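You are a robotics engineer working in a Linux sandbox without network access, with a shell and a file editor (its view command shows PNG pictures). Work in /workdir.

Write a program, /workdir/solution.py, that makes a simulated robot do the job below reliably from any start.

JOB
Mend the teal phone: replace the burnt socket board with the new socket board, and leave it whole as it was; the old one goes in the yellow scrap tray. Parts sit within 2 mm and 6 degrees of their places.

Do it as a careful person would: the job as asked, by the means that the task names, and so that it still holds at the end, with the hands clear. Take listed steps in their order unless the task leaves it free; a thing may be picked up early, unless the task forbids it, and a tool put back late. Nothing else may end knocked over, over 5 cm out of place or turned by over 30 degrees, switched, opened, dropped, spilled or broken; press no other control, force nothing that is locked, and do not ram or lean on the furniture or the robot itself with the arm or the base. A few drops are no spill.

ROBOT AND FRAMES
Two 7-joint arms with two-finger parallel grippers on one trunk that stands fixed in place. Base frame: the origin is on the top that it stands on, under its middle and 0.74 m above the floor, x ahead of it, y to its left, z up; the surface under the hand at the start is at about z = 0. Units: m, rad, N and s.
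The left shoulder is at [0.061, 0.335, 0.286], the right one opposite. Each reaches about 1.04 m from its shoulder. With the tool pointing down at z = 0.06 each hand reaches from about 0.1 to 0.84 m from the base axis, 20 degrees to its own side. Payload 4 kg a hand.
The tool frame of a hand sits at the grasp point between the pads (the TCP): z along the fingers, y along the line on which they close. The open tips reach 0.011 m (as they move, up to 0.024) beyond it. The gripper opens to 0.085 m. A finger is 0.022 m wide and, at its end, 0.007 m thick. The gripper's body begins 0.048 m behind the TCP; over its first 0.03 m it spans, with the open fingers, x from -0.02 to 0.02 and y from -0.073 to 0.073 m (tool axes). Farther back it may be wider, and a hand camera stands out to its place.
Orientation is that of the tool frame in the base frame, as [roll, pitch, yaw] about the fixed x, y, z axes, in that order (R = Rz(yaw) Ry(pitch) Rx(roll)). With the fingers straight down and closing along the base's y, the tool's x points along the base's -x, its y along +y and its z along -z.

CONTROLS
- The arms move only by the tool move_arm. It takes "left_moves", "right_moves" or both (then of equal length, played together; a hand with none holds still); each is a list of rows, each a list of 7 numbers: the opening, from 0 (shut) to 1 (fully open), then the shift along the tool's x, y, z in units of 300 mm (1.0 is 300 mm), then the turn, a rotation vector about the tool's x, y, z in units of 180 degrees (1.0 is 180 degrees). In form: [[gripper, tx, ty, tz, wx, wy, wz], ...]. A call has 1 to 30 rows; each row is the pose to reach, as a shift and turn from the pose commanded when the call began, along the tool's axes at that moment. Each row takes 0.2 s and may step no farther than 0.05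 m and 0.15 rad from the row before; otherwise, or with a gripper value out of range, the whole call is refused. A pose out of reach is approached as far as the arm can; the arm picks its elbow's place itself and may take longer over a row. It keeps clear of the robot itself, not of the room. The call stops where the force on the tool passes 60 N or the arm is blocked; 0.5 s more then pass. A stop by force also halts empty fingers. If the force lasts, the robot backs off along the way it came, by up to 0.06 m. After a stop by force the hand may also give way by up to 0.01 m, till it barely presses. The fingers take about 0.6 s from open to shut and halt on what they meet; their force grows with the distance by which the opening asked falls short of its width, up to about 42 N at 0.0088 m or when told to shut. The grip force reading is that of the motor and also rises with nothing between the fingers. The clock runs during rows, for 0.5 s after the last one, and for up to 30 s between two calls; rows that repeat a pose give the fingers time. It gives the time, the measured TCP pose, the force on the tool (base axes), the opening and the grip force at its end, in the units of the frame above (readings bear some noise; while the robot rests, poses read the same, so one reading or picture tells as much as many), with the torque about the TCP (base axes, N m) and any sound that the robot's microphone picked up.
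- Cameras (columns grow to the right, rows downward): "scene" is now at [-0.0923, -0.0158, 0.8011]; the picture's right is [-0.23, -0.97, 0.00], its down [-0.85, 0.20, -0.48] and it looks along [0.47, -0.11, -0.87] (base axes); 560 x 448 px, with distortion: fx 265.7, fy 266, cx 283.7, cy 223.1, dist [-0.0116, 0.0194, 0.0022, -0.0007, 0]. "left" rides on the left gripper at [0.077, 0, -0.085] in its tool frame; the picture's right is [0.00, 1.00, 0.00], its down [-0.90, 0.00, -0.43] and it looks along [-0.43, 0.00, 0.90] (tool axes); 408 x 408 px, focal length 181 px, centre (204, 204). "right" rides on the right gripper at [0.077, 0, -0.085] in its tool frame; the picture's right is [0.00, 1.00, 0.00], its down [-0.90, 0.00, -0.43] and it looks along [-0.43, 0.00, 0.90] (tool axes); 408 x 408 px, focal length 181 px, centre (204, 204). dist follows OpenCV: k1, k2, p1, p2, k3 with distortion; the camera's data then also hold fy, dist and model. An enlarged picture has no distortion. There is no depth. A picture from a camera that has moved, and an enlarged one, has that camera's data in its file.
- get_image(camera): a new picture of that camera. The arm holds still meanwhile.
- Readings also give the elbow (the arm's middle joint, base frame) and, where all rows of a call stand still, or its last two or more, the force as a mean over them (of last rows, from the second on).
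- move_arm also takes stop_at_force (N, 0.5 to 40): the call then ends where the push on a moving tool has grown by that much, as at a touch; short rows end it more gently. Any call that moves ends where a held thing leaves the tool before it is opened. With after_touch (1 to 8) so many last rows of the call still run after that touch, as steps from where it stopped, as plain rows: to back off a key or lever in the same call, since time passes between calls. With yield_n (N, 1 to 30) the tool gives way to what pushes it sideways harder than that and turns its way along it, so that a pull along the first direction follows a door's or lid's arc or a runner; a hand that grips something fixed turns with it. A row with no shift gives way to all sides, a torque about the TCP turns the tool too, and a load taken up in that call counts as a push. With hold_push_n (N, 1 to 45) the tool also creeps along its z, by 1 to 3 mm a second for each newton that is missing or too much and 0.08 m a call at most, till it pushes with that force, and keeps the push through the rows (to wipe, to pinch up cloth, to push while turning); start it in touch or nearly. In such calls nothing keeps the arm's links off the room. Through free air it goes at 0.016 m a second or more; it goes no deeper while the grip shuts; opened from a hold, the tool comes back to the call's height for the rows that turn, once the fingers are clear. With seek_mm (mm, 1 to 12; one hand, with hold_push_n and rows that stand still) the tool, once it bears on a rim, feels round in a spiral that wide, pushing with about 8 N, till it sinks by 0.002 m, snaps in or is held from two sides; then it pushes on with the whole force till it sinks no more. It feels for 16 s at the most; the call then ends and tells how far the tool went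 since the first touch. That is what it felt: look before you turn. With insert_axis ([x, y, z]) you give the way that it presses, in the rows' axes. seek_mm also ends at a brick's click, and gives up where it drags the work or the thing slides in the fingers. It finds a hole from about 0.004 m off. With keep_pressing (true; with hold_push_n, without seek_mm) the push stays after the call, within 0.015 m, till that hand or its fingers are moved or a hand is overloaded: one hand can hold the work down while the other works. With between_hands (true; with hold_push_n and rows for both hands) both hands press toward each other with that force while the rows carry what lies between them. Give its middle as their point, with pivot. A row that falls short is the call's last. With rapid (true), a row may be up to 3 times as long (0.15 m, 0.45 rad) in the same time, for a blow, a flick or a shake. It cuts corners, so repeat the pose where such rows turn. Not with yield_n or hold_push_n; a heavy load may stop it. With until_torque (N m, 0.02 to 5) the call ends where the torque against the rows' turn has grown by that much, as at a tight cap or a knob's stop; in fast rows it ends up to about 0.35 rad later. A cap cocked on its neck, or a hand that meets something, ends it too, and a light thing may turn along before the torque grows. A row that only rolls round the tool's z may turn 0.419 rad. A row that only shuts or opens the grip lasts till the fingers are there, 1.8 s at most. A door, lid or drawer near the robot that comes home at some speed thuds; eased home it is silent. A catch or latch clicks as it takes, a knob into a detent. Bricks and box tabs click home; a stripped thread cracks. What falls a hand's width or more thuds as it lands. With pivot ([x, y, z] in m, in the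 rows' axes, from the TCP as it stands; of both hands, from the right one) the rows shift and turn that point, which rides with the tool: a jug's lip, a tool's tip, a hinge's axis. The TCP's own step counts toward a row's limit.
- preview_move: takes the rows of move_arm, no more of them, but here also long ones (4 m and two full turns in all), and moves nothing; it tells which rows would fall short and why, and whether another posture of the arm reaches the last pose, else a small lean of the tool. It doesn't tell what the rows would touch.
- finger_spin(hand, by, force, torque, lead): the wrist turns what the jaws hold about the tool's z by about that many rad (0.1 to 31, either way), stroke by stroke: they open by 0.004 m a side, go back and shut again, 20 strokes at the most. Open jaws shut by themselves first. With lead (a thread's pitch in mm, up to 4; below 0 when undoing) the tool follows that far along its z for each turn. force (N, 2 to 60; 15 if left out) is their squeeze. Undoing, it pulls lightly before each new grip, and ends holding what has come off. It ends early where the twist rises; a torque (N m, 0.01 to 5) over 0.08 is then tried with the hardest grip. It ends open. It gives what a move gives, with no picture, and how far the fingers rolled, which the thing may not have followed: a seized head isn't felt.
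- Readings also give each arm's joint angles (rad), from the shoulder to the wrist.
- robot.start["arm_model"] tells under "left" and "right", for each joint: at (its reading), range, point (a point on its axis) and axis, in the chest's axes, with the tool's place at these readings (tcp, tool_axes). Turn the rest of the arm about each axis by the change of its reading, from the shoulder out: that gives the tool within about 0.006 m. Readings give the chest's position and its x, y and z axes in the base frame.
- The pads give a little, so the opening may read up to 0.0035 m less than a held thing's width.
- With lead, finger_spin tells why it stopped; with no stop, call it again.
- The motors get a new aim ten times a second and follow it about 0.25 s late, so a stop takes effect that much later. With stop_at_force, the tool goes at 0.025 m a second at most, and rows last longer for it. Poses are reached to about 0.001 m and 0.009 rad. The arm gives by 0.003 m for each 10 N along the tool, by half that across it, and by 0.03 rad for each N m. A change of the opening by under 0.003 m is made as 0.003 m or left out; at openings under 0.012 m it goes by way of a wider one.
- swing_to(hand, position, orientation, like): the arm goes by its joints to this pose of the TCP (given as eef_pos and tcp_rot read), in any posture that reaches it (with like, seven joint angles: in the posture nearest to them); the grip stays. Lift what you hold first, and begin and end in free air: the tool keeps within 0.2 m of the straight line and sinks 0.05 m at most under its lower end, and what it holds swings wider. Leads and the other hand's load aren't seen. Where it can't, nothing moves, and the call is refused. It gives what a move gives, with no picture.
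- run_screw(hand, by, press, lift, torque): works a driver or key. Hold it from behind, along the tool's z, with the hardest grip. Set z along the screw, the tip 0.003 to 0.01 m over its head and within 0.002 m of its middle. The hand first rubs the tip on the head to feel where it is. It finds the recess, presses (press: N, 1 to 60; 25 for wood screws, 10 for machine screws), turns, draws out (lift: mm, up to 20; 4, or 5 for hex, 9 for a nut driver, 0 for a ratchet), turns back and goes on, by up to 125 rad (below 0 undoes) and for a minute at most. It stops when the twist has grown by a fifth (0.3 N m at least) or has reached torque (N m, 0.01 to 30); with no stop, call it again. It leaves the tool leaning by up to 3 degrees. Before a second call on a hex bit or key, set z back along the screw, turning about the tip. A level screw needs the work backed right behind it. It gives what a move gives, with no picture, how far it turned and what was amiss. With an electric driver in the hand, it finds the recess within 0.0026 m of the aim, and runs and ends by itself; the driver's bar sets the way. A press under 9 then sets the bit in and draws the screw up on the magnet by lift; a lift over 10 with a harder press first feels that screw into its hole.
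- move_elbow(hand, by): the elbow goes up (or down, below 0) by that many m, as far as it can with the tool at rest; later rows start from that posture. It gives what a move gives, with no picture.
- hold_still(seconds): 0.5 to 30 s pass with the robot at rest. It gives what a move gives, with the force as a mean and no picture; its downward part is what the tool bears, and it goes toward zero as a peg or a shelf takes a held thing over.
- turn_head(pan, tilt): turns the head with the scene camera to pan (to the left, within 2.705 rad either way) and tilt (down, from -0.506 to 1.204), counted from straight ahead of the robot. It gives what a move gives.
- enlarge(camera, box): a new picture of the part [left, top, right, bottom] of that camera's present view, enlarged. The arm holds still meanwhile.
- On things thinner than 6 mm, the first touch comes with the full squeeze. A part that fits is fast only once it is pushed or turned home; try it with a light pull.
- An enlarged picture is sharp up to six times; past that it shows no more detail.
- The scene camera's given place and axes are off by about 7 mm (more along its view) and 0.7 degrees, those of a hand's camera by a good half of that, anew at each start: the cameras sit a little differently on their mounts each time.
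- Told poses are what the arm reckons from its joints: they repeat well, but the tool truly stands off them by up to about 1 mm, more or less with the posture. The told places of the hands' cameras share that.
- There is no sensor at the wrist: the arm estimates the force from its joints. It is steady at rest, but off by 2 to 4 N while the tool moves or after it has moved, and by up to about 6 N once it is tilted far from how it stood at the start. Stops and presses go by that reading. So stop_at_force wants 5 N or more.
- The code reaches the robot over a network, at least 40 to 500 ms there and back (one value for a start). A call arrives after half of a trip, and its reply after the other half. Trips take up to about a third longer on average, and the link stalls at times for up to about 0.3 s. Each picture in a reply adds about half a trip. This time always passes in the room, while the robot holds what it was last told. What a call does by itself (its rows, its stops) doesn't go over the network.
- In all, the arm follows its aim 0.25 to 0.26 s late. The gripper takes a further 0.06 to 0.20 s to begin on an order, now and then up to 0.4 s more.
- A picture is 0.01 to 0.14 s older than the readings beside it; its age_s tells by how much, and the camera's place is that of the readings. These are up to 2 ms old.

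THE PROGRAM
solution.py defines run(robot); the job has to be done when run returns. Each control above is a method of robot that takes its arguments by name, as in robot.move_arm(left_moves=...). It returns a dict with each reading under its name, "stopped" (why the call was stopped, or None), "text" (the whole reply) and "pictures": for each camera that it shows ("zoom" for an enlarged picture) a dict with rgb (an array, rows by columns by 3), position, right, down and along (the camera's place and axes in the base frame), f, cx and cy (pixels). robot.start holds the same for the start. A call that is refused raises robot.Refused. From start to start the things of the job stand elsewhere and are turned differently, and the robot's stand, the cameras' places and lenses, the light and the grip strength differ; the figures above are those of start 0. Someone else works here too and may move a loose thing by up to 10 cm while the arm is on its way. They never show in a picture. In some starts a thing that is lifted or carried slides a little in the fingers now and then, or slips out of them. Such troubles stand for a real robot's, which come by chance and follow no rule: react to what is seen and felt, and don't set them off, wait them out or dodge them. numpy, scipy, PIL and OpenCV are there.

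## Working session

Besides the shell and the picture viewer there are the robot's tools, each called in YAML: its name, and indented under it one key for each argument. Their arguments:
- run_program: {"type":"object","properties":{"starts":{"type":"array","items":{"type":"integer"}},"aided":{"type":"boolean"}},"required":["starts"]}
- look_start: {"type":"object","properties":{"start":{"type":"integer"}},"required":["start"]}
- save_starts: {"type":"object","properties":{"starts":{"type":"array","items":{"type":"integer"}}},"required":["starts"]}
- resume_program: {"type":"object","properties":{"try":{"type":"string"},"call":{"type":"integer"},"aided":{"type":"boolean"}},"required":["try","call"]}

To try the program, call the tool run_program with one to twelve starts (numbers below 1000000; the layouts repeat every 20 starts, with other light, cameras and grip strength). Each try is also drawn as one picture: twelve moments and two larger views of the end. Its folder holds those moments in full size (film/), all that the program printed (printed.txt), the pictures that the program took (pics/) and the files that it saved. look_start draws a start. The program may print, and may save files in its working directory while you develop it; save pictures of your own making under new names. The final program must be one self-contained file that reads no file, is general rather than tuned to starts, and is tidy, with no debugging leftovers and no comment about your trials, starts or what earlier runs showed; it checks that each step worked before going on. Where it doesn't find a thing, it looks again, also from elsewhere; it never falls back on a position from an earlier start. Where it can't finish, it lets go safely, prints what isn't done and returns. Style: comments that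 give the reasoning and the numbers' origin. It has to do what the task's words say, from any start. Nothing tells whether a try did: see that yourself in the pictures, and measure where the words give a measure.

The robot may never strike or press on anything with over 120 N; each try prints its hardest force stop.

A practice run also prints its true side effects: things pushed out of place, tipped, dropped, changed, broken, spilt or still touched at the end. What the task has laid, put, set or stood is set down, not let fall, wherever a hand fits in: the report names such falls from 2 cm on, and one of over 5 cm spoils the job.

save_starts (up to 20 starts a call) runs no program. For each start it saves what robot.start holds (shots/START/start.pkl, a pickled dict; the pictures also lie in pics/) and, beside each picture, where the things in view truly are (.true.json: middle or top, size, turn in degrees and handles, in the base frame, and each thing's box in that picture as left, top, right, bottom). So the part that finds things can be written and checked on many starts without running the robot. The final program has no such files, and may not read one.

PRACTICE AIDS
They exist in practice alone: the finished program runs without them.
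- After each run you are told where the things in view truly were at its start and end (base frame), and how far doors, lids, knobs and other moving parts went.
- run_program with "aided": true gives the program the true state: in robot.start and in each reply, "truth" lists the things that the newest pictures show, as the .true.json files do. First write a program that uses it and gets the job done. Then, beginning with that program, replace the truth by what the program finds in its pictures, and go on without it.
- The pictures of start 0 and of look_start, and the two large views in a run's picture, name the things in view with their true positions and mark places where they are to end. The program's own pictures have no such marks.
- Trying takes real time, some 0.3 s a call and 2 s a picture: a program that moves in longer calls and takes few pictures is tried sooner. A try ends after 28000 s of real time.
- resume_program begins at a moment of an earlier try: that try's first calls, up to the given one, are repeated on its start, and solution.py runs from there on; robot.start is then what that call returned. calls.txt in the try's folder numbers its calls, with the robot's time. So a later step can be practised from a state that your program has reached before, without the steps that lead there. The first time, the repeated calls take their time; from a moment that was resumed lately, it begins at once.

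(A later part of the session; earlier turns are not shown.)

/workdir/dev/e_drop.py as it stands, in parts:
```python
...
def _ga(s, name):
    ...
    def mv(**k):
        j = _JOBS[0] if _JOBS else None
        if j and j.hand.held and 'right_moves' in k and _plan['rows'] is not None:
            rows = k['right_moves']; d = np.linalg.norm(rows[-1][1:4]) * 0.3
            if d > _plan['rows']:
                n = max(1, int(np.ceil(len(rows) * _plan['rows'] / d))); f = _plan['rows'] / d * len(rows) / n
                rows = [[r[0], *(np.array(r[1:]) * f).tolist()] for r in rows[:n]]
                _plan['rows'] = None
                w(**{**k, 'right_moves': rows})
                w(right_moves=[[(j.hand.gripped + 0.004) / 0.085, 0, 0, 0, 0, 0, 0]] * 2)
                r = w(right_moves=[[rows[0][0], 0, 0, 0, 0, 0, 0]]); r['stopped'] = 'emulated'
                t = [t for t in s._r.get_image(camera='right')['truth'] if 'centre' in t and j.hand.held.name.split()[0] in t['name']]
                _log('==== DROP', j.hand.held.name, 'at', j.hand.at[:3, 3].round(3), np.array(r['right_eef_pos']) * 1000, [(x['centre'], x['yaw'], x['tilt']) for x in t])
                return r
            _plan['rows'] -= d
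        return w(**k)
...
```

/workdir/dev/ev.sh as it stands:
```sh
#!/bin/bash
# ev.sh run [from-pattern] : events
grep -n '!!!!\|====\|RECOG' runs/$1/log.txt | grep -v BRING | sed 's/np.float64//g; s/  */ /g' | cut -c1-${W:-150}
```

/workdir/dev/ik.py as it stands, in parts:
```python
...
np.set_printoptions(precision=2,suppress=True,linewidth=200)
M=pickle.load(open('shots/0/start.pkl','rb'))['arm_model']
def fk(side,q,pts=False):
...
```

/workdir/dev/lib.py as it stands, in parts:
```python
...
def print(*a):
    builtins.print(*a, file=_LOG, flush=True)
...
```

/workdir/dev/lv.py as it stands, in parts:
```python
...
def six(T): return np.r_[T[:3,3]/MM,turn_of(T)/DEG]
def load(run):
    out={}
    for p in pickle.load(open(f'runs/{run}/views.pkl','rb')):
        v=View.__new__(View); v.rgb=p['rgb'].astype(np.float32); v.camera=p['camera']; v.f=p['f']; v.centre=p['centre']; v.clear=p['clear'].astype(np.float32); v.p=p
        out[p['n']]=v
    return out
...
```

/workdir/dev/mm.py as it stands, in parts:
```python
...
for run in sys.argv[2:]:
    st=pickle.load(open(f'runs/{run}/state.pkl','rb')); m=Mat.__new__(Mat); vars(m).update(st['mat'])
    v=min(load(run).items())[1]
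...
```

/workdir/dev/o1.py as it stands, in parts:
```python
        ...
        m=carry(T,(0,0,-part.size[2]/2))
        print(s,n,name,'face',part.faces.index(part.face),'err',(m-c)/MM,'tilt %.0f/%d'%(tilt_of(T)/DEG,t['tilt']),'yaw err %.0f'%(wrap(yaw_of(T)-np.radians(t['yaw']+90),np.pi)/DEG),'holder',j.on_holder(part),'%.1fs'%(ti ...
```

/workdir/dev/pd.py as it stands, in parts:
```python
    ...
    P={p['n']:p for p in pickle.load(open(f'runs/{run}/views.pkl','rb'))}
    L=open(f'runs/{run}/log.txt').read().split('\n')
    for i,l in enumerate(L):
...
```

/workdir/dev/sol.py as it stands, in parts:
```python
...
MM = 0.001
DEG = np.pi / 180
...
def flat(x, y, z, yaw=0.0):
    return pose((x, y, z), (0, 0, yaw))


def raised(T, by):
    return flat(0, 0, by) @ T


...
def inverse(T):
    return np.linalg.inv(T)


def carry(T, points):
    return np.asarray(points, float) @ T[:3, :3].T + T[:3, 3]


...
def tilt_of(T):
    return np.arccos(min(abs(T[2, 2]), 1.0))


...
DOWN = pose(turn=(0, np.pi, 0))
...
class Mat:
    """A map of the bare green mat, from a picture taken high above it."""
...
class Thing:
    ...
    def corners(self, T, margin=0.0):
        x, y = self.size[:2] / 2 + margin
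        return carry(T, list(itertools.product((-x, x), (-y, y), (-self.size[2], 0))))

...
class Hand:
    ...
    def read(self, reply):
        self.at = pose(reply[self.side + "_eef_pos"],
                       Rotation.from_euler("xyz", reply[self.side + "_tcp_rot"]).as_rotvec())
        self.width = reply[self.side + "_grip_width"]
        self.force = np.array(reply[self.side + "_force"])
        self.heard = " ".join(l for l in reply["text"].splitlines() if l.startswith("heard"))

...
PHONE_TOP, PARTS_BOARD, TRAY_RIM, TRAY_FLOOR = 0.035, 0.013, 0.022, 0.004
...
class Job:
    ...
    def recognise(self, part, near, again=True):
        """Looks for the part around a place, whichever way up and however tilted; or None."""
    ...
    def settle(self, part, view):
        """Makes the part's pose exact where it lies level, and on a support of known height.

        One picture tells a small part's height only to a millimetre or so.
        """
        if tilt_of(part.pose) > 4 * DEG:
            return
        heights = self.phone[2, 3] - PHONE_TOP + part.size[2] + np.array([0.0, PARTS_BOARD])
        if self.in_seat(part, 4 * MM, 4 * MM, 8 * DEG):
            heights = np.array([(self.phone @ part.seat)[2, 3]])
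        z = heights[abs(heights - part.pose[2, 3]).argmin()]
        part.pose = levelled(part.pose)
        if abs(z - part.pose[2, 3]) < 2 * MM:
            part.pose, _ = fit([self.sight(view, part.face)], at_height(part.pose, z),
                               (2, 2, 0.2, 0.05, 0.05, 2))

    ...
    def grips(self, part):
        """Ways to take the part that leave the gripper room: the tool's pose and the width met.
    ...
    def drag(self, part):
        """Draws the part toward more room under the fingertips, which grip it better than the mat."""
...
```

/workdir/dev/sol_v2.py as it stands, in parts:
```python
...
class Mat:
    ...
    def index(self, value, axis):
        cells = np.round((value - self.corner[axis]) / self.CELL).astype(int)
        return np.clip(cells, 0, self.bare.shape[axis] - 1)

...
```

```bash
cd /workdir; export PYTHONPATH=dev:$PYTHONPATH; cat > dev/o2.py <<'EOF'
# offline: recognise + grips + drag on the first view after each emulated drop
from lv import *
import time,re,ast
class R: start=pickle.load(open('shots/0/start.pkl','rb'))
for run in sys.argv[1:]:
    V=load(run); st=pickle.load(open(f'runs/{run}/state.pkl','rb')); L=open(f'runs/{run}/log.txt').read().split('\n')
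    for i,l in enumerate(L):
        if not l.startswith('==== DROP'): continue
        name=l[10:l.index(' at ')]; c,yaw,tilt=ast.literal_eval(l[l.index('[(') :].replace('np.float64',''))[0]; c=np.array(c)
        n=next(int(m.split()[0]) for m in L[i:] if ' PIC ' in m)
        j=Job(R); j.phone=V[n].p['phone']; j.look=lambda b:V[n]; j.box_around=lambda *a:None
        j.hand.travel=lambda *a:None; j.hand.lower=lambda *a:None; j.hand.shift=lambda *a,**k:None
        j.mat=Mat.__new__(Mat); vars(j.mat).update(st['mat'])
        part={p.name:p for p in (j.back,j.speaker,j.burnt,j.new)}[name]
        for m in L[:i]:
            if m.startswith('      truth'):
                nm=m[12:m.index(' [')]; cc=ast.literal_eval(m[m.index('['):m.index(']')+1]); yw=float(m.split()[-2])
                p=j.back if 'back' in nm else j.speaker if 'speaker' in nm else j.burnt if 'burnt' in nm else j.new if 'new' in nm else j.tray if 'tray' in nm else None
                if p: p.pose=flat(cc[0],cc[1],cc[2]+p.size[2]/2,np.radians(yw+90))
        t0=time.time()
        T=j.recognise(part,V[n].p['at'],again=False)
        if T is None: print(run[4:],n,name,'NONE',c,tilt); continue
        part.pose=T; m=carry(T,(0,0,-part.size[2]/2)); t1=time.time()
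        g=j.grips(part); t2=time.time()
        print(run[4:],n,name,'face',part.faces.index(part.face),'err',((m-c)/MM).round(),'tilt %.0f/%d'%(tilt_of(T)/DEG,tilt),'%.1f %.2fs'%(t1-t0,t2-t1),len(g),[(six(inverse(T)@t@DOWN).round()[[0,1,4,5]].tolist(),w) for t,w in g[:1]],end=' ')
        j.drag(part); print('drag',((part.pose-T)[:2,3]/MM).round())
EOF
python dev/o2.py 028_start{1,2,3,4,8,10} 2>&1 | sed 's/np.float64//g'
```

```text
start1 38 phone back face 0 err [ 1. -1. -1.] tilt 36/36 1.1 0.01s 0 [] drag [ 10. -39.]
start1 136 loudspeaker face 1 err [ 0. -0. -1.] tilt 1/180 1.9 0.01s 11 [([2.0, 0.0, -0.0, 0.0], (0.046))] drag [ 3. 10.]
start1 160 burnt board face 1 err [ 0. -0. -0.] tilt 8/175 1.9 0.01s 0 [] drag [ 0. 40.]
start2 38 phone back face 0 err [-0.  1. -0.] tilt 31/31 1.1 0.00s 0 [] drag [ 0. 40.]
start2 126 loudspeaker face 1 err [-1.  0.  2.] tilt 24/159 1.9 0.01s 16 [([2.0, 0.0, -0.0, -0.0], (0.046))] drag [-14.  14.]
start2 168 burnt board face 0 err [1. 0. 1.] tilt 3/0 1.9 0.02s 13 [([0.0, 0.0, -0.0, 90.0], (0.014))] drag [-10.  -3.]
start2 213 new board face 0 err [1. 0. 0.] tilt 1/0 1.2 0.01s 2 [([0.0, -10.0, -0.0, 90.0], (0.014))] drag [  0. -40.]
start2 228 loudspeaker face 1 err [ 0. -0. -1.] tilt 1/180 1.8 0.01s 4 [([2.0, -0.0, -0.0, -0.0], (0.046))] drag [-3. 10.]
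start2 401 phone back face 0 err [1. 0. 0.] tilt 8/7 1.0 0.01s 7 [([0.0, 0.0, -0.0, -0.0], (0.058))] drag [ 5. 19.]
start3 38 phone back face 0 err [-0. -1. -2.] tilt 1/0 1.0 0.01s 0 [] drag [ -3. -10.]
start3 60 loudspeaker face 0 err [-1.  0.  0.] tilt 0/0 2.0 0.01s 14 [([1.0, 0.0, -0.0, 0.0], (0.046))] drag [5. 9.]
start3 78 burnt board face 0 err [-2.  1.  3.] tilt 19/18 2.0 0.03s 8 [([0.0, 8.0, 16.0, 89.0], (0.014))] drag [  9. -34.]
start4 38 phone back face 0 err [-1. -0. -1.] tilt 1/0 1.1 0.01s 3 [([-0.0, 0.0, -0.0, -0.0], (0.058))] drag [10.  0.]
start4 56 loudspeaker face 0 err [-0. -1. -0.] tilt 0/0 2.0 0.01s 4 [([2.0, 0.0, -0.0, -0.0], (0.046))] drag [-3. 10.]
start4 76 burnt board face 0 err [-2. -0.  4.] tilt 12/14 1.9 0.02s 7 [([0.0, 0.0, 0.0, -90.0], (0.014))] drag [-39. -10.]
start4 119 new board face 1 err [ 0. -1. -2.] tilt 2/180 1.4 0.01s 1 [([-0.0, -20.0, -0.0, 90.0], (0.014))] drag [-8. 13.]
start4 198 loudspeaker face 0 err [-0. -1. -0.] tilt 0/0 2.0 0.01s 4 [([2.0, -0.0, -0.0, -0.0], (0.046))] drag [-3. 10.]
start4 243 phone back face 0 err [-0. -0. -1.] tilt 1/0 1.0 0.01s 3 [([-0.0, 0.0, -0.0, 0.0], (0.058))] drag [10.  0.]
start8 38 phone back face 0 err [ 4. -1. -8.] tilt 6/10 1.0 0.01s 0 [] drag [  0. -35.]
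start8 66 loudspeaker face 0 err [ 1. -2. -3.] tilt 13/14 2.1 0.01s 0 [] drag [ 0. 35.]
start8 102 burnt board face 1 err [-1. -0. -1.] tilt 4/180 2.0 0.01s 0 [] drag [  0. -35.]
start10 38 phone back face 0 err [ 1. -0. -1.] tilt 36/36 1.0 0.01s 0 [] drag [  0. -40.]
start10 133 loudspeaker face 0 err [ 0. -0.  1.] tilt 1/0 1.9 0.01s 1 [([1.0, 0.0, -0.0, 0.0], (0.046))] drag [  0. -40.]
start10 164 burnt board face 1 err [-1.  1. -2.] tilt 29/142 1.9 0.01s 1 [([0.0, -0.0, -0.0, 90.0], (0.014))] drag [-19.   5.]
```

```bash
cd /workdir; python - <<'EOF'
s=open('dev/sol.py').read()
a='''        if tilt_of(part.pose) > 4 * DEG:
            return
        heights = self.phone[2, 3] - PHONE_TOP + part.size[2] + np.array([0.0, PARTS_BOARD])
'''
b='''        bench = self.phone[2, 3] - PHONE_TOP
        if tilt_of(part.pose) > 4 * DEG:
            part.pose = raised(part.pose, max(bench - part.corners(part.pose)[:, 2].min(), 0))
            return
        heights = bench + part.size[2] + np.array([0.0, PARTS_BOARD])
'''
assert a in s; s=s.replace(a,b); open('dev/sol.py','w').write(s)
EOF
cat dev/sol.py dev/hook.py dev/e_drop.py > solution.py
```

```text
(no output)
```

run_program:
  starts: [1,2,3,4,8,10]
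  aided: true

```text
start 1: the program ran to its end; ended at 975 s after 584 calls; force stops 0; side effects: none; picture: runs/029_start1/film.png
truly, at the start (base frame, m): new socket board middle [0.223, 0.094, 0.015], turned -119.0 degrees; teal phone back middle [0.274, -0.04, 0.031], turned -90.0 degrees; yellow scrap tray top [0.153, -0.177, 0.004], turned -110.0 degrees; leaflet middle [0.488, -0.149, 0.133], turned -87.0 degrees; pencil middle [0.599, 0.236, 0.089], turned -9.0 degrees; pen middle [0.613, 0.208, 0.075], turned 49.0 degrees; pen middle [0.639, 0.204, 0.075], turned 111.0 degrees; pencil middle [0.662, 0.225, 0.089], turned 170.0 degrees; marker pen middle [0.627, 0.247, 0.072], turned 37.0 degrees; blue metal sleeve middle [0.381, 0.285, 0.043], turned -90.0 degrees; purple round cell middle [0.304, 0.241, 0.037], turned -90.0 degrees; pot of pens middle [0.63, 0.231, 0.049], turned -70.0 degrees; purple round cell middle [0.304, 0.273, 0.037], turned -90.0 degrees; yellow scrap tray middle [0.153, -0.177, 0.011], turned -110.0 degrees; small parts board middle [0.223, 0.094, 0.007], turned -119.0 degrees; purple round cell middle [0.304, 0.305, 0.037], turned -90.0 degrees
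truly, at the end (base frame, m): new socket board middle [0.223, -0.04, 0.03], turned -90.0 degrees; loudspeaker module middle [0.326, 0.13, 0.003], turned -180.0 degrees; teal phone back middle [0.311, -0.137, 0.004], turned 100.0 degrees; burnt socket board middle [0.151, -0.184, 0.006], turned -30.0 degrees; yellow scrap tray top [0.153, -0.177, 0.004], turned -110.0 degrees; purple round cell middle [0.304, 0.241, 0.037], turned -90.0 degrees; purple round cell middle [0.304, 0.273, 0.037], turned -90.0 degrees; small parts board middle [0.223, 0.094, 0.007], turned -120.0 degrees; blue metal sleeve middle [0.381, 0.285, 0.043], turned -90.0 degrees; orange dust cap middle [0.234, 0.22, 0.005], turned -90.0 degrees; purple round cell middle [0.304, 0.305, 0.037], turned -90.0 degrees; orange dust cap middle [0.179, 0.22, 0.005], turned -90.0 degrees; black cell holder middle [0.304, 0.305, 0.008], turned -90.0 degrees; purple round cell middle [0.304, 0.337, 0.037], turned -90.0 degrees; white cell spacer middle [0.234, 0.325, 0.011], turned -90.0 degrees; purple round cell middle [0.304, 0.369, 0.037], turned -90.0 degrees
Trying again: the phone back slipped out of the fingers.
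Trying again: the loudspeaker slipped out of the fingers.
Trying again: the burnt board slipped out of the fingers.
Trying again: the new board slipped out of the fingers.
Trying again: the loudspeaker slipped out of the fingers.
Trying again: the fingers met something above the loudspeaker.
Stopped: the loudspeaker couldn't be brought to its place. Not done: snap the loudspeaker in; snap the back on.

start 2: the program ran to its end; ended at 699 s after 463 calls; force stops 0; side effects: none; picture: runs/029_start2/film.png
truly, at the start (base frame, m): new socket board middle [0.192, -0.1, 0.015], turned -119.0 degrees; teal phone back middle [0.324, -0.14, 0.031], turned -90.0 degrees; yellow scrap tray top [0.36, -0.313, 0.004], turned -73.0 degrees; yellow scrap tray middle [0.36, -0.313, 0.011], turned -73.0 degrees; leaflet middle [0.588, -0.251, 0.133], turned -96.0 degrees; pencil middle [0.649, 0.136, 0.089], turned -9.0 degrees; pen middle [0.663, 0.108, 0.075], turned 49.0 degrees; purple round cell middle [0.354, 0.141, 0.037], turned -90.0 degrees; blue metal sleeve middle [0.431, 0.185, 0.043], turned -90.0 degrees; pen middle [0.689, 0.104, 0.075], turned 111.0 degrees; purple round cell middle [0.354, 0.173, 0.037], turned -90.0 degrees; pencil middle [0.712, 0.125, 0.089], turned 170.0 degrees; marker pen middle [0.677, 0.147, 0.072], turned 37.0 degrees; purple round cell middle [0.354, 0.205, 0.037], turned -90.0 degrees; pot of pens middle [0.68, 0.131, 0.049], turned -70.0 degrees; orange dust cap middle [0.284, 0.12, 0.005], turned -90.0 degrees
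truly, at the end (base frame, m): new socket board middle [0.192, -0.1, 0.015], turned -119.0 degrees; loudspeaker module middle [0.282, -0.14, 0.03], turned -90.0 degrees; teal phone back middle [0.316, -0.044, 0.029], turned -92.0 degrees; yellow scrap tray top [0.36, -0.313, 0.004], turned -73.0 degrees; purple round cell middle [0.354, 0.141, 0.037], turned -90.0 degrees; purple round cell middle [0.354, 0.173, 0.037], turned -90.0 degrees; purple round cell middle [0.354, 0.205, 0.037], turned -90.0 degrees; orange dust cap middle [0.284, 0.12, 0.005], turned -90.0 degrees; orange dust cap middle [0.229, 0.12, 0.005], turned -90.0 degrees; blue metal sleeve middle [0.431, 0.185, 0.043], turned -90.0 degrees; purple round cell middle [0.354, 0.237, 0.037], turned -90.0 degrees; black cell holder middle [0.354, 0.205, 0.008], turned -90.0 degrees; white cell spacer middle [0.284, 0.225, 0.011], turned -90.0 degrees; purple round cell middle [0.354, 0.269, 0.037], turned -90.0 degrees; grey top cap middle [0.229, 0.225, 0.004], turned -90.0 degrees; steel assembly stand middle [0.314, 0.4, 0.009], turned -90.0 degrees
Trying again: the phone back slipped out of the fingers.
Trying again: the phone back isn't to be seen.
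Trying again: the phone back isn't to be seen.
Trying again: the phone back isn't to be seen.
Trying again: the phone back isn't to be seen.
Trying again: the phone back isn't to be seen.
Trying again: the phone back isn't to be seen.
Trying again: the phone back isn't to be seen.
Trying again: the phone back isn't to be seen.
Trying again: the phone back isn't to be seen.
Trying again: the phone back isn't to be seen.
Trying again: the phone back isn't to be seen.
Trying again: the phone back isn't to be seen.
Trying again: the phone back isn't to be seen.
Trying again: the phone back isn't to be seen.
Trying again: the phone back isn't to be seen.
Trying again: the phone back isn't to be seen.
Trying again: the phone back isn't to be seen.
Stopped: the phone back couldn't be brought to its place. Not done: take the back off; take the loudspeaker out; put the burnt board in the tray; set the new board on its pins; snap the loudspeaker in; snap the back on.

start 3: the program ran to its end; ended at 396 s after 302 calls; force stops 0; side effects: none; picture: runs/029_start3/film.png
truly, at the start (base frame, m): new socket board middle [0.317, 0.138, 0.015], turned -75.0 degrees; teal phone back middle [0.274, -0.04, 0.031], turned -90.0 degrees; yellow scrap tray top [0.149, -0.161, 0.004], turned -60.0 degrees; leaflet middle [0.549, -0.149, 0.133], turned -92.0 degrees; pencil middle [0.599, 0.236, 0.089], turned -9.0 degrees; pen middle [0.613, 0.208, 0.075], turned 49.0 degrees; pen middle [0.639, 0.204, 0.075], turned 111.0 degrees; small parts board middle [0.317, 0.138, 0.007], turned -75.0 degrees; blue metal sleeve middle [0.381, 0.285, 0.043], turned -90.0 degrees; pencil middle [0.662, 0.225, 0.089], turned 170.0 degrees; marker pen middle [0.627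, 0.247, 0.072], turned 37.0 degrees; purple round cell middle [0.304, 0.241, 0.037], turned -90.0 degrees; pot of pens middle [0.63, 0.231, 0.049], turned -70.0 degrees; purple round cell middle [0.304, 0.273, 0.037], turned -90.0 degrees; purple round cell middle [0.304, 0.305, 0.037], turned -90.0 degrees; orange dust cap middle [0.234, 0.22, 0.005], turned -90.0 degrees
truly, at the end (base frame, m): new socket board middle [0.223, -0.04, 0.03], turned -90.0 degrees; teal phone back middle [0.274, -0.04, 0.031], turned -90.0 degrees; burnt socket board middle [0.141, -0.173, 0.006], turned -27.0 degrees; yellow scrap tray top [0.149, -0.161, 0.004], turned -60.0 degrees; yellow scrap tray middle [0.149, -0.161, 0.011], turned -60.0 degrees; small parts board middle [0.317, 0.138, 0.007], turned -75.0 degrees; leaflet middle [0.549, -0.149, 0.133], turned -92.0 degrees; orange dust cap middle [0.234, 0.22, 0.005], turned -90.0 degrees; purple round cell middle [0.304, 0.241, 0.037], turned -90.0 degrees; purple round cell middle [0.304, 0.369, 0.037], turned -90.0 degrees; purple round cell middle [0.304, 0.337, 0.037], turned -90.0 degrees; orange dust cap middle [0.179, 0.22, 0.005], turned -90.0 degrees; blue metal sleeve middle [0.381, 0.285, 0.043], turned -90.0 degrees; purple round cell middle [0.304, 0.305, 0.037], turned -90.0 degrees; purple round cell middle [0.304, 0.273, 0.037], turned -90.0 degrees; leaflet middle [0.548, 0.5, 0.133], turned -90.0 degrees
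Trying again: the phone back slipped out of the fingers.
Trying again: the loudspeaker slipped out of the fingers.
Trying again: the burnt board slipped out of the fingers.
Trying again: the new board slipped out of the fingers.
Trying again: the fingers missed the new board.
Trying again: the loudspeaker slipped out of the fingers.
Trying again: the phone back slipped out of the fingers.
Trying again: the phone back slipped out of the fingers.
The phone is mended.

start 4: the program ran to its end; ended at 326 s after 266 calls; force stops 0; side effects: none; picture: runs/029_start4/film.png
truly, at the start (base frame, m): new socket board middle [0.128, 0.075, 0.015], turned -122.0 degrees; teal phone back middle [0.274, -0.04, 0.031], turned -90.0 degrees; yellow scrap tray top [0.214, -0.232, 0.004], turned -99.0 degrees; leaflet middle [0.528, -0.096, 0.133], turned -81.0 degrees; purple round cell middle [0.304, 0.241, 0.037], turned -90.0 degrees; blue metal sleeve middle [0.381, 0.285, 0.043], turned -90.0 degrees; purple round cell middle [0.304, 0.273, 0.037], turned -90.0 degrees; pencil middle [0.599, 0.236, 0.089], turned -9.0 degrees; yellow scrap tray middle [0.214, -0.232, 0.011], turned -99.0 degrees; pen middle [0.613, 0.208, 0.075], turned 49.0 degrees; purple round cell middle [0.304, 0.305, 0.037], turned -90.0 degrees; orange dust cap middle [0.234, 0.22, 0.005], turned -90.0 degrees; pen middle [0.639, 0.204, 0.075], turned 111.0 degrees; purple round cell middle [0.304, 0.337, 0.037], turned -90.0 degrees; black cell holder middle [0.304, 0.305, 0.008], turned -90.0 degrees; orange dust cap middle [0.179, 0.22, 0.005], turned -90.0 degrees
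truly, at the end (base frame, m): new socket board middle [0.223, -0.04, 0.03], turned -90.0 degrees; teal phone back middle [0.274, -0.04, 0.031], turned -90.0 degrees; burnt socket board middle [0.199, -0.243, 0.006], turned -57.0 degrees; yellow scrap tray top [0.214, -0.232, 0.004], turned -99.0 degrees; small parts board middle [0.128, 0.075, 0.007], turned -122.0 degrees; yellow scrap tray middle [0.214, -0.232, 0.011], turned -99.0 degrees; leaflet middle [0.528, -0.096, 0.133], turned -81.0 degrees; orange dust cap middle [0.234, 0.22, 0.005], turned -90.0 degrees; purple round cell middle [0.304, 0.241, 0.037], turned -90.0 degrees; purple round cell middle [0.304, 0.369, 0.037], turned -90.0 degrees; purple round cell middle [0.304, 0.337, 0.037], turned -90.0 degrees; orange dust cap middle [0.179, 0.22, 0.005], turned -90.0 degrees; blue metal sleeve middle [0.381, 0.285, 0.043], turned -90.0 degrees; purple round cell middle [0.304, 0.305, 0.037], turned -90.0 degrees; purple round cell middle [0.304, 0.273, 0.037], turned -90.0 degrees; leaflet middle [0.548, 0.5, 0.133], turned -90.0 degrees
Trying again: the phone back slipped out of the fingers.
Trying again: the loudspeaker slipped out of the fingers.
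Trying again: the burnt board slipped out of the fingers.
Trying again: the new board slipped out of the fingers.
Trying again: the loudspeaker slipped out of the fingers.
Trying again: the phone back slipped out of the fingers.
The phone is mended.

start 8: the program ran to its end; ended at 702 s after 472 calls; force stops 0; side effects: none; picture: runs/029_start8/film.png
truly, at the start (base frame, m): new socket board middle [0.28, 0.093, 0.015], turned -83.0 degrees; teal phone back middle [0.324, -0.09, 0.031], turned -90.0 degrees; yellow scrap tray top [0.147, -0.094, 0.004], turned -107.0 degrees; leaflet middle [0.566, -0.181, 0.133], turned -89.0 degrees; purple round cell middle [0.354, 0.191, 0.037], turned -90.0 degrees; purple round cell middle [0.354, 0.223, 0.037], turned -90.0 degrees; blue metal sleeve middle [0.431, 0.235, 0.043], turned -90.0 degrees; small parts board middle [0.28, 0.093, 0.007], turned -83.0 degrees; purple round cell middle [0.354, 0.255, 0.037], turned -90.0 degrees; orange dust cap middle [0.284, 0.17, 0.005], turned -90.0 degrees; purple round cell middle [0.354, 0.287, 0.037], turned -90.0 degrees; orange dust cap middle [0.229, 0.17, 0.005], turned -90.0 degrees; black cell holder middle [0.354, 0.255, 0.008], turned -90.0 degrees; purple round cell middle [0.354, 0.319, 0.037], turned -90.0 degrees; pencil middle [0.649, 0.186, 0.089], turned -9.0 degrees; white cell spacer middle [0.284, 0.275, 0.011], turned -90.0 degrees
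truly, at the end (base frame, m): new socket board middle [0.273, -0.09, 0.03], turned -90.0 degrees; teal phone back middle [0.324, -0.09, 0.031], turned -90.0 degrees; burnt socket board middle [0.139, -0.101, 0.006], turned -19.0 degrees; yellow scrap tray top [0.146, -0.094, 0.004], turned -107.0 degrees; yellow scrap tray middle [0.146, -0.094, 0.011], turned -107.0 degrees; small parts board middle [0.28, 0.093, 0.007], turned -83.0 degrees; leaflet middle [0.566, -0.181, 0.133], turned -89.0 degrees; orange dust cap middle [0.284, 0.17, 0.005], turned -90.0 degrees; purple round cell middle [0.354, 0.191, 0.037], turned -90.0 degrees; purple round cell middle [0.354, 0.319, 0.037], turned -90.0 degrees; orange dust cap middle [0.229, 0.17, 0.005], turned -90.0 degrees; purple round cell middle [0.354, 0.287, 0.037], turned -90.0 degrees; purple round cell middle [0.354, 0.255, 0.037], turned -90.0 degrees; purple round cell middle [0.354, 0.223, 0.037], turned -90.0 degrees; steel assembly stand middle [0.314, 0.45, 0.009], turned -90.0 degrees; blue metal sleeve middle [0.431, 0.235, 0.043], turned -90.0 degrees
Trying again: the phone back slipped out of the fingers.
Trying again: the fingers missed the phone back.
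Trying again: the fingers met something above the phone back.
Trying again: the fingers met something above the phone back.
Trying again: the fingers met something above the phone back.
Trying again: the fingers met something above the phone back.
Trying again: the fingers met something above the phone back.
Trying again: the loudspeaker slipped out of the fingers.
Trying again: the burnt board slipped out of the fingers.
Trying again: the new board slipped out of the fingers.
Trying again: the loudspeaker slipped out of the fingers.
Trying again: the phone back slipped out of the fingers.
The phone is mended.

start 10: the program ran to its end; ended at 565 s after 268 calls; force stops 0; side effects: none; picture: runs/029_start10/film.png
truly, at the start (base frame, m): new socket board middle [0.38, 0.12, 0.015], turned -68.0 degrees; teal phone back middle [0.324, -0.04, 0.031], turned -90.0 degrees; yellow scrap tray top [0.172, 0.02, 0.004], turned 73.0 degrees; pencil middle [0.649, 0.236, 0.089], turned -9.0 degrees; leaflet middle [0.55, -0.143, 0.133], turned -88.0 degrees; pen middle [0.663, 0.208, 0.075], turned 49.0 degrees; blue metal sleeve middle [0.431, 0.285, 0.043], turned -90.0 degrees; pen middle [0.689, 0.204, 0.075], turned 111.0 degrees; marker pen middle [0.677, 0.247, 0.072], turned 37.0 degrees; pencil middle [0.712, 0.225, 0.089], turned 170.0 degrees; pen middle [0.699, 0.252, 0.075], turned -132.0 degrees; purple round cell middle [0.354, 0.241, 0.037], turned -90.0 degrees; purple round cell middle [0.354, 0.273, 0.037], turned -90.0 degrees; pot of pens middle [0.68, 0.231, 0.049], turned -70.0 degrees; purple round cell middle [0.354, 0.305, 0.037], turned -90.0 degrees; purple round cell middle [0.354, 0.337, 0.037], turned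 -90.0 degrees
truly, at the end (base frame, m): new socket board middle [0.38, 0.12, 0.015], turned -68.0 degrees; loudspeaker module middle [0.282, -0.04, 0.03], turned -90.0 degrees; teal phone back middle [0.322, -0.08, 0.02], turned -92.0 degrees; burnt socket board middle [0.273, -0.04, 0.03], turned -90.0 degrees; yellow scrap tray top [0.172, 0.02, 0.004], turned 73.0 degrees; leaflet middle [0.55, -0.143, 0.133], turned -88.0 degrees; yellow scrap tray middle [0.172, 0.02, 0.011], turned 73.0 degrees; small parts board middle [0.38, 0.12, 0.007], turned -68.0 degrees; purple round cell middle [0.354, 0.369, 0.037], turned -90.0 degrees; purple round cell middle [0.354, 0.337, 0.037], turned -90.0 degrees; purple round cell middle [0.354, 0.305, 0.037], turned -90.0 degrees; blue metal sleeve middle [0.431, 0.285, 0.043], turned -90.0 degrees; purple round cell middle [0.354, 0.273, 0.037], turned -90.0 degrees; purple round cell middle [0.354, 0.241, 0.037], turned -90.0 degrees; white cell spacer middle [0.284, 0.325, 0.011], turned -90.0 degrees; black cell holder middle [0.354, 0.305, 0.008], turned -90.0 degrees
Trying again: the phone back slipped out of the fingers.
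Stopped: the phone back couldn't be brought to its place. Not done: take the back off; take the loudspeaker out; put the burnt board in the tray; set the new board on its pins; snap the loudspeaker in; snap the back on.
```

```bash
cd /workdir; for r in 029_start10 029_start2 029_start8; do echo == $r; W=150 bash dev/ev.sh $r | head -16; done; grep -n -A22 -m1 'DRAG' runs/029_start10/log.txt | grep -v truth | cut -c1-230
```

```text
== 029_start10
86:==== DROP phone back at [ 0.32 -0.04 0.07] [324. -58.7 65.9] [([0.323, -0.084, 0.02], -90.0, 36)]
87:!!!! the phone back slipped out of the fingers
99: RECOG phone back 0 [323.86 -86.7 22.8 36.23 -1.05 0.69]
111:!!!! DRAG phone back [323.21 -86.19 25.58 36.19 -0.97 0.49]
116:!!!! by [ 0. -40.]
138: RECOG phone back 0 [323.48 -85.2 23.2 36.03 -1.08 0.47]
150:!!!! DRAG phone back [322.87 -85.71 25.64 36.19 -1. 0.58]
155:!!!! by [ 0. -35.]
177: RECOG phone back 0 [323.23 -84.57 22.82 36.31 -1.46 0.48]
189:!!!! DRAG phone back [322.7 -84.9 25.61 36.16 -1.04 0.4 ]
194:!!!! by [ 0. -40.]
216: RECOG phone back 0 [324.11 -82.08 22.83 36.47 -1.68 -0.07]
228:!!!! DRAG phone back [323.81 -82.49 25.63 36.35 -1.18 -0.18]
233:!!!! by [ 0. -40.]
255: RECOG phone back 0 [324.01 -81.72 22.67 36.34 -1.69 -0.17]
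267:!!!! DRAG phone back [323.72 -82.14 25.68 36.39 -1.24 -0.23]
== 029_start2
86:==== DROP phone back at [ 0.32 -0.14 0.07] [ 324.4 -113. 66.5] [([0.314, -0.078, 0.009], -90.0, 11)]
87:!!!! the phone back slipped out of the fingers
109: RECOG phone back 0 [313.72 -76.86 14.21 -12.35 0.67 -0.2 ]
110: RECOG phone back 0 [313.72 -76.86 14.21 -12.35 0.67 -0.2 ]
122:!!!! DRAG phone back [313.69 -76.96 14.52 -11.47 0.43 -0.15]
127:!!!! by [10.35 38.64]
147: RECOG phone back 0 [314.32 -72.85 14.18 -10.83 0.21 -3.6 ]
159:!!!! DRAG phone back [314.51 -73.06 13.73 -9.78 0.11 -3.46]
164:!!!! by [ 0. 35.]
184: RECOG phone back 0 None
214: RECOG phone back 0 None
271:!!!! the phone back isn't to be seen
293: RECOG phone back 0 None
323: RECOG phone back 0 None
381:!!!! the phone back isn't to be seen
402: RECOG phone back 0 None
== 029_start8
86:==== DROP phone back at [ 0.32 -0.09 0.07] [ 324. -147.8 66.1] [([0.327, -0.155, 0.009], -87.0, 10)]
87:!!!! the phone back slipped out of the fingers
99: RECOG phone back 0 [ 330.48 -156.47 6.54 6.33 -0.99 3.49]
111:!!!! DRAG phone back [ 326.77 -155.44 12.71 9.47 0.13 3.12]
116:!!!! by [ 0. -35.]
138: RECOG phone back 0 [ 328.11 -157.15 13.02 8. 0.56 4.3 ]
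150:!!!! DRAG phone back [ 328.71 -157.21 12.56 8.78 0.17 4.2 ]
155:!!!! by [ 0. -35.]
177: RECOG phone back 0 [ 326.69 -153.4 13.68 9.07 0.55 4. ]
189:!!!! DRAG phone back [ 327.11 -153.38 12.85 9.56 0.13 3.89]
194:!!!! by [ 0. -40.]
216: RECOG phone back 0 [ 328.33 -153.92 13.57 8.66 0.36 6.1 ]
228:!!!! DRAG phone back [ 328.52 -154.09 12.88 9.02 -0.02 5.96]
233:!!!! by [ 0. -40.]
255: RECOG phone back 0 [ 328.53 -152.69 13.76 8.53 0.49 5.48]
267:!!!! DRAG phone back [ 328.88 -152.48 13.05 9.47 0.05 5.34]
111:!!!! DRAG phone back [323.21 -86.19  25.58  36.19  -0.97   0.49]
112-43 t60 mv<travel<drag [324.  -98.9  75. ] [ 0.2  0.3 89.9] F [ 1.2 -0.4  0.5] w40.1 g0
113-44 t65 mv<lower<drag [323.3 -99.3  43.7] [ 0.1  0.3 90.2] F [ 1.  -2.   0.5] w40.5 g0 stopped in row 19 (right hand): the force on the tool changed by as much as was asked; the commanded pose now lies on the row's line, as far
114-45 t66 mv<lower<drag [323.4 -99.3  43.5] [-0.   0.3 90.2] F [ 1.9 -1.6  0.4] w40.5 g0 stopped in row 3 (right hand): the force on the tool changed by as much as was asked; the commanded pose now lies on the row's line, as far 
115-46 t71 mv<drag<drag [ 323.9 -137.8   22.5] [ 0.   0.  90.4] F [-0.7  1.6  5.8] w40.5 g0
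116-!!!!   by [  0. -40.]
117-47 t73 mv<travel<spot [ 323.2 -139.4   72.5] [ 0.1  0.3 90.2] F [ 0.3 -0.6 -1.3] w40.1 g0
118-48 t77 mv<travel<spot [ 323.4 -126.2   73.2] [-0.3  0.2  0.5] F [ 1.  -1.4  0.4] w72.1 g0
119-49 PIC spot<find<bring [107, 113, 293, 299]
125-    search spot<find<bring 0.11 [ 325.91 -128.39    8.      0.      0.     -3.07]
126-    fit spot<find<bring q0.00 [ 323.21 -126.19    8.      0.      0.      0.93] d [-0. -0.  0.  0.  0. -0.]
127-    fit spot<find<bring q0.10 [ 325.89 -130.64    7.63   -0.15   -0.14   -0.32] d [ 0.11 -2.24 -0.37 -0.15 -0.14  2.75]
128-50 t78 mv<travel<recognise [ 322.6 -126.8  119.2] [ 0.1 -0.  -0.1] F [ 2.2 -0.9 -1.5] w85.3 g0
129-51 PIC recognise<recognise<guesses [73, 61, 329, 317]
```

```bash
cd /workdir; export PYTHONPATH=dev:$PYTHONPATH; sed -n '111,116p;150,155p' runs/029_start8/log.txt | cut -c1-130; sed -n '122,127p;159,166p' runs/029_start2/log.txt | cut -c1-130;  grep 'truth teal' runs/029_start2/log.txt | uniq | head; grep -n 'PIC' runs/029_start2/log.txt | sed -n '11,20p'; W=150 bash dev/ev.sh 029_start1 | grep -v RECOG | head -70
```

```text
!!!! DRAG phone back [ 326.77 -155.44   12.71    9.47    0.13    3.12]
43 t52 mv<travel<drag [ 327.4 -171.6   74.9] [ 0.1  0.1 90.3] F [2.7 0.4 0.7] w40.2 g0
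44 t58 mv<lower<drag [ 327.  -171.3   34.2] [ 0.1  0.1 90.1] F [2.5 0.2 0.8] w40.2 g0 stopped in row 23 (right hand): the force on
45 t59 mv<lower<drag [ 327.  -171.3   34.2] [ 0.1  0.1 90.1] F [ 2.8 -0.6  0.7] w40.2 g0 stopped in row 2 (right hand): the force 
46 t63 mv<drag<drag [ 327.7 -206.8   23.2] [ 0.1  0.1 90.1] F [ 0.9 -0.2  0.7] w40.2 g0
!!!!   by [  0. -35.]
!!!! DRAG phone back [ 328.71 -157.21   12.56    8.78    0.17    4.2 ]
55 t77 mv<travel<drag [ 328.9 -173.8   75.4] [ 0.2  0.2 89.9] F [0.4 0.7 0.6] w40.2 g0
56 t82 mv<lower<drag [ 328.9 -173.9   34. ] [ 0.2  0.2 89.8] F [ 0.8 -0.5  2.1] w40.2 g0 stopped in row 24 (right hand): the force
57 t83 mv<lower<drag [ 329.1 -173.9   34. ] [ 0.2  0.2 89.7] F [ 1.6 -0.6  2.5] w40.2 g0 stopped in row 3 (right hand): the force 
58 t88 mv<drag<drag [ 329.4 -208.9   26.5] [ 0.2  0.2 89.7] F [ 0.9 -1.1  1.3] w40.2 g0
!!!!   by [  0. -35.]
!!!! DRAG phone back [313.69 -76.96  14.52 -11.47   0.43  -0.15]
45 t72 mv<travel<drag [319.3 -55.8  75.7] [ 0.2  0.1 75. ] F [-0.1 -0.3 -0.1] w40.0 g0
46 t77 mv<lower<drag [319.5 -55.6  34.5] [ 0.   0.2 74.9] F [0.6 1.1 0.4] w40.0 g0 stopped in row 23 (right hand): the force on th
47 t78 mv<lower<drag [319.8 -55.6  34.4] [-0.2 -0.  74.8] F [0.8 0.5 1. ] w40.0 g0 stopped in row 3 (right hand): the force on the
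48 t83 mv<drag<drag [329.6 -18.6  22.5] [-0.1  0.1 74.8] F [-0.8 -5.6  8.8] w40.5 g1
!!!!   by [10.35 38.64]
!!!! DRAG phone back [314.51 -73.06  13.73  -9.78   0.11  -3.46]
57 t97 mv<travel<drag [315.1 -55.6  75.2] [ -0.2   0.2 -90. ] F [ 0.4 -0.5  0.1] w40.0 g0
58 t102 mv<lower<drag [314.9 -56.2  34.4] [ -0.2   0.2 -89.9] F [-0.4 -0.7  0.7] w40.5 g0 stopped in row 23 (right hand): the forc
59 t104 mv<lower<drag [315.  -56.3  34.4] [ -0.3   0.1 -89.9] F [-0.7 -0.4  1.2] w40.0 g0 stopped in row 3 (right hand): the force
60 t108 mv<drag<drag [314.1 -21.   24.7] [ -0.2   0.2 -89.8] F [ 0.8 -0.7  0.3] w40.0 g0
!!!!   by [ 0. 35.]
61 t110 mv<travel<spot [314.5 -21.4  75.3] [ -0.2   0.2 -89.9] F [ 0.6 -0.4  1.3] w40.0 g0
62 t113 mv<travel<spot [314.5 -38.6  75.8] [-0.1  0.  -3.7] F [ 0.2  1.4 -0.4] w72.1 g0
      truth teal phone back [0.324, -0.14, 0.031] -90.0 0
      truth teal phone back [0.314, -0.078, 0.009] -90.0 11
      truth teal phone back [0.315, -0.074, 0.009] -94.0 9
      truth teal phone back [0.316, -0.044, 0.029] -92.0 90
90:39 PIC recognise<recognise<guesses [69, 56, 337, 324]
100:41 PIC recognise<recognise<recognise [65, 56, 341, 332]
113:44 PIC spot<find<bring [103, 112, 305, 314]
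130:51 PIC spot<find<bring [103, 110, 301, 308]
139:53 PIC recognise<recognise<guesses [69, 56, 339, 326]
150:56 PIC spot<find<bring [101, 111, 305, 315]
167:63 PIC spot<find<bring [106, 111, 302, 307]
176:65 PIC recognise<recognise<guesses [69, 56, 337, 324]
186:67 PIC overlook<guesses<find None
191:68 PIC overlook<guesses<find [0, 0, 228, 228]
86:==== DROP phone back at [ 0.27 -0.04 0.07] [279. -64.1 66.1] [([0.284, -0.087, 0.02], -85.0, 34)]
87:!!!! the phone back slipped out of the fingers
111:!!!! DRAG phone back [284.22 -89.17 23.59 34.51 2.23 4.48]
116:!!!! by [ 0. -40.]
150:!!!! DRAG phone back [284.47 -88.57 23.56 34.44 2.23 4.48]
155:!!!! by [ 0. -40.]
189:!!!! DRAG phone back [288.74 -87.17 23.36 34.4 2.3 5.32]
194:!!!! by [ 0. -40.]
228:!!!! DRAG phone back [289.45 -87.11 23.41 34.46 2.34 5.34]
233:!!!! by [ 0. -40.]
267:!!!! DRAG phone back [289.35 -87.59 23.54 34.42 2.54 5.57]
272:!!!! by [ 0. -40.]
306:!!!! DRAG phone back [292.25 -88.57 23.41 34.43 2.44 5.64]
311:!!!! by [ 10.35 -38.64]
345:!!!! DRAG phone back [292.26 -87.54 23.39 34.76 2.32 5.64]
350:!!!! by [ 0. -40.]
384:!!!! DRAG phone back [292.69 -86.94 23.29 34.54 2.17 5.27]
389:!!!! by [ 0. -40.]
423:!!!! DRAG phone back [293.72 -88.44 23.43 34.5 2.22 4.94]
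428:!!!! by [ 0. -40.]
462:!!!! DRAG phone back [298.2 -88.77 23.44 34.4 3.27 8.24]
467:!!!! by [ 10.35 -38.64]
501:!!!! DRAG phone back [300.81 -83.64 23.29 34.38 4.17 11.65]
506:!!!! by [ 10.35 -38.64]
573:==== DROP loudspeaker at [ 0.23 -0.04 0.07] [205.7 -40.4 66.2] [([0.156, -0.037, 0.003], -122.0, 180)]
574:!!!! the loudspeaker slipped out of the fingers
648:==== DROP burnt board at [ 0.22 -0.04 0.07] [221.2 -43.5 66.3] [([0.221, -0.044, 0.032], -90.0, 21)]
649:!!!! the burnt board slipped out of the fingers
679:!!!! MAKESHIFT burnt board [219.9 -43.22 34.47 -5.04 -14.01 -1.25] grip [ 8. 0. 18. 0. 20. 0.] 0.04
737:==== DROP new board at [0.22 0.09 0.07] [223.2 34.7 65.9] [([0.222, 0.037, 0.005], -106.0, 10)]
738:!!!! the new board slipped out of the fingers
763:!!!! MAKESHIFT new board [222.3 36.86 7.04 11.04 1.31 -15.37] grip [ 0. 8. 20. -16. 16. 89.] 0.014
861:==== DROP loudspeaker at [ 0.16 -0.04 0.07] [161. -39.5 70.9] [([0.162, -0.041, 0.003], -119.0, 180)]
862:!!!! the loudspeaker slipped out of the fingers
894:!!!! the fingers met something above the loudspeaker
908:!!!! MAKESHIFT loudspeaker [162.54 -41.08 5.04 0. 0. -28.47] grip [-7. 0. 15. 0. -0. -0.] 0.046
958:!!!! TURN OVER
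970:!!!! TURN OVER
983:!!!! MAKESHIFT loudspeaker [328.92 130.21 5.16 0. 0. -89.78] grip [-0. -0. 17. 0. -0. 90.] 0.03
1006:!!!! MAKESHIFT loudspeaker [327.84 130.05 5.13 0. 0. -89.8 ] grip [ 0. -0. 17. 0. -0. 90.] 0.03
1029:!!!! MAKESHIFT loudspeaker [327.97 130.25 5.17 0. 0. -90.17] grip [ 0. 0. 17. 0. -0. 90.] 0.03
1052:!!!! MAKESHIFT loudspeaker [328.29 129.87 5.17 -0. 0. -89.79] grip [ 0. 0. 17. 0. -0. 90.] 0.03
1075:!!!! MAKESHIFT loudspeaker [327.16 130.13 5.17 0. 0. -89.79] grip [ 0. -0. 17. 0. -0. 90.] 0.03
1098:!!!! MAKESHIFT loudspeaker [327.77 129.97 5.14 0. 0. -89.87] grip [-0. 0. 17. 0. -0. 90.] 0.03
1121:!!!! MAKESHIFT loudspeaker [328.47 130.65 5.15 0. 0. -89.45] grip [-0. 0. 17. 0. -0. 90.] 0.03
1144:!!!! MAKESHIFT loudspeaker [327.39 130.26 5.18 -0. 0. -90.09] grip [ 0. -0. 17. 0. -0. 90.] 0.03
1167:!!!! MAKESHIFT loudspeaker [328.11 130.45 5.15 0. 0. -89.74] grip [ 0. 0. 17. 0. -0. 90.] 0.03
1190:!!!! MAKESHIFT loudspeaker [327.78 130.25 5.14 0. 0. -90.1 ] grip [ 0. 0. 17. 0. -0. 90.] 0.03
1213:!!!! MAKESHIFT loudspeaker [328.18 130.1 5.16 -0. 0. -89.6 ] grip [ 0. 0. 17. 0. -0. 90.] 0.03
1236:!!!! MAKESHIFT loudspeaker [328.52 130.11 5.15 0. 0. -90.19] grip [ 0. -0. 17. 0. -0. 90.] 0.03
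1259:!!!! MAKESHIFT loudspeaker [328.9 129.93 5.15 0. 0. -90.03] grip [-0. -0. 17. 0. -0. 90.] 0.03
1282:!!!! MAKESHIFT loudspeaker [328.21 130.12 5.14 0. 0. -89.92] grip [ 0. -0. 17. 0. -0. 90.] 0.03
1305:!!!! MAKESHIFT loudspeaker [327.91 130.22 5.16 -0. 0. -90.35] grip [ 0. 0. 17. 0. -0. 90.] 0.03
1328:!!!! MAKESHIFT loudspeaker [327.24 130.62 5.13 0. 0. -90.24] grip [-0. -0. 17. 0. -0. 90.] 0.03
1340:!!!! the loudspeaker couldn't be brought to its place
```

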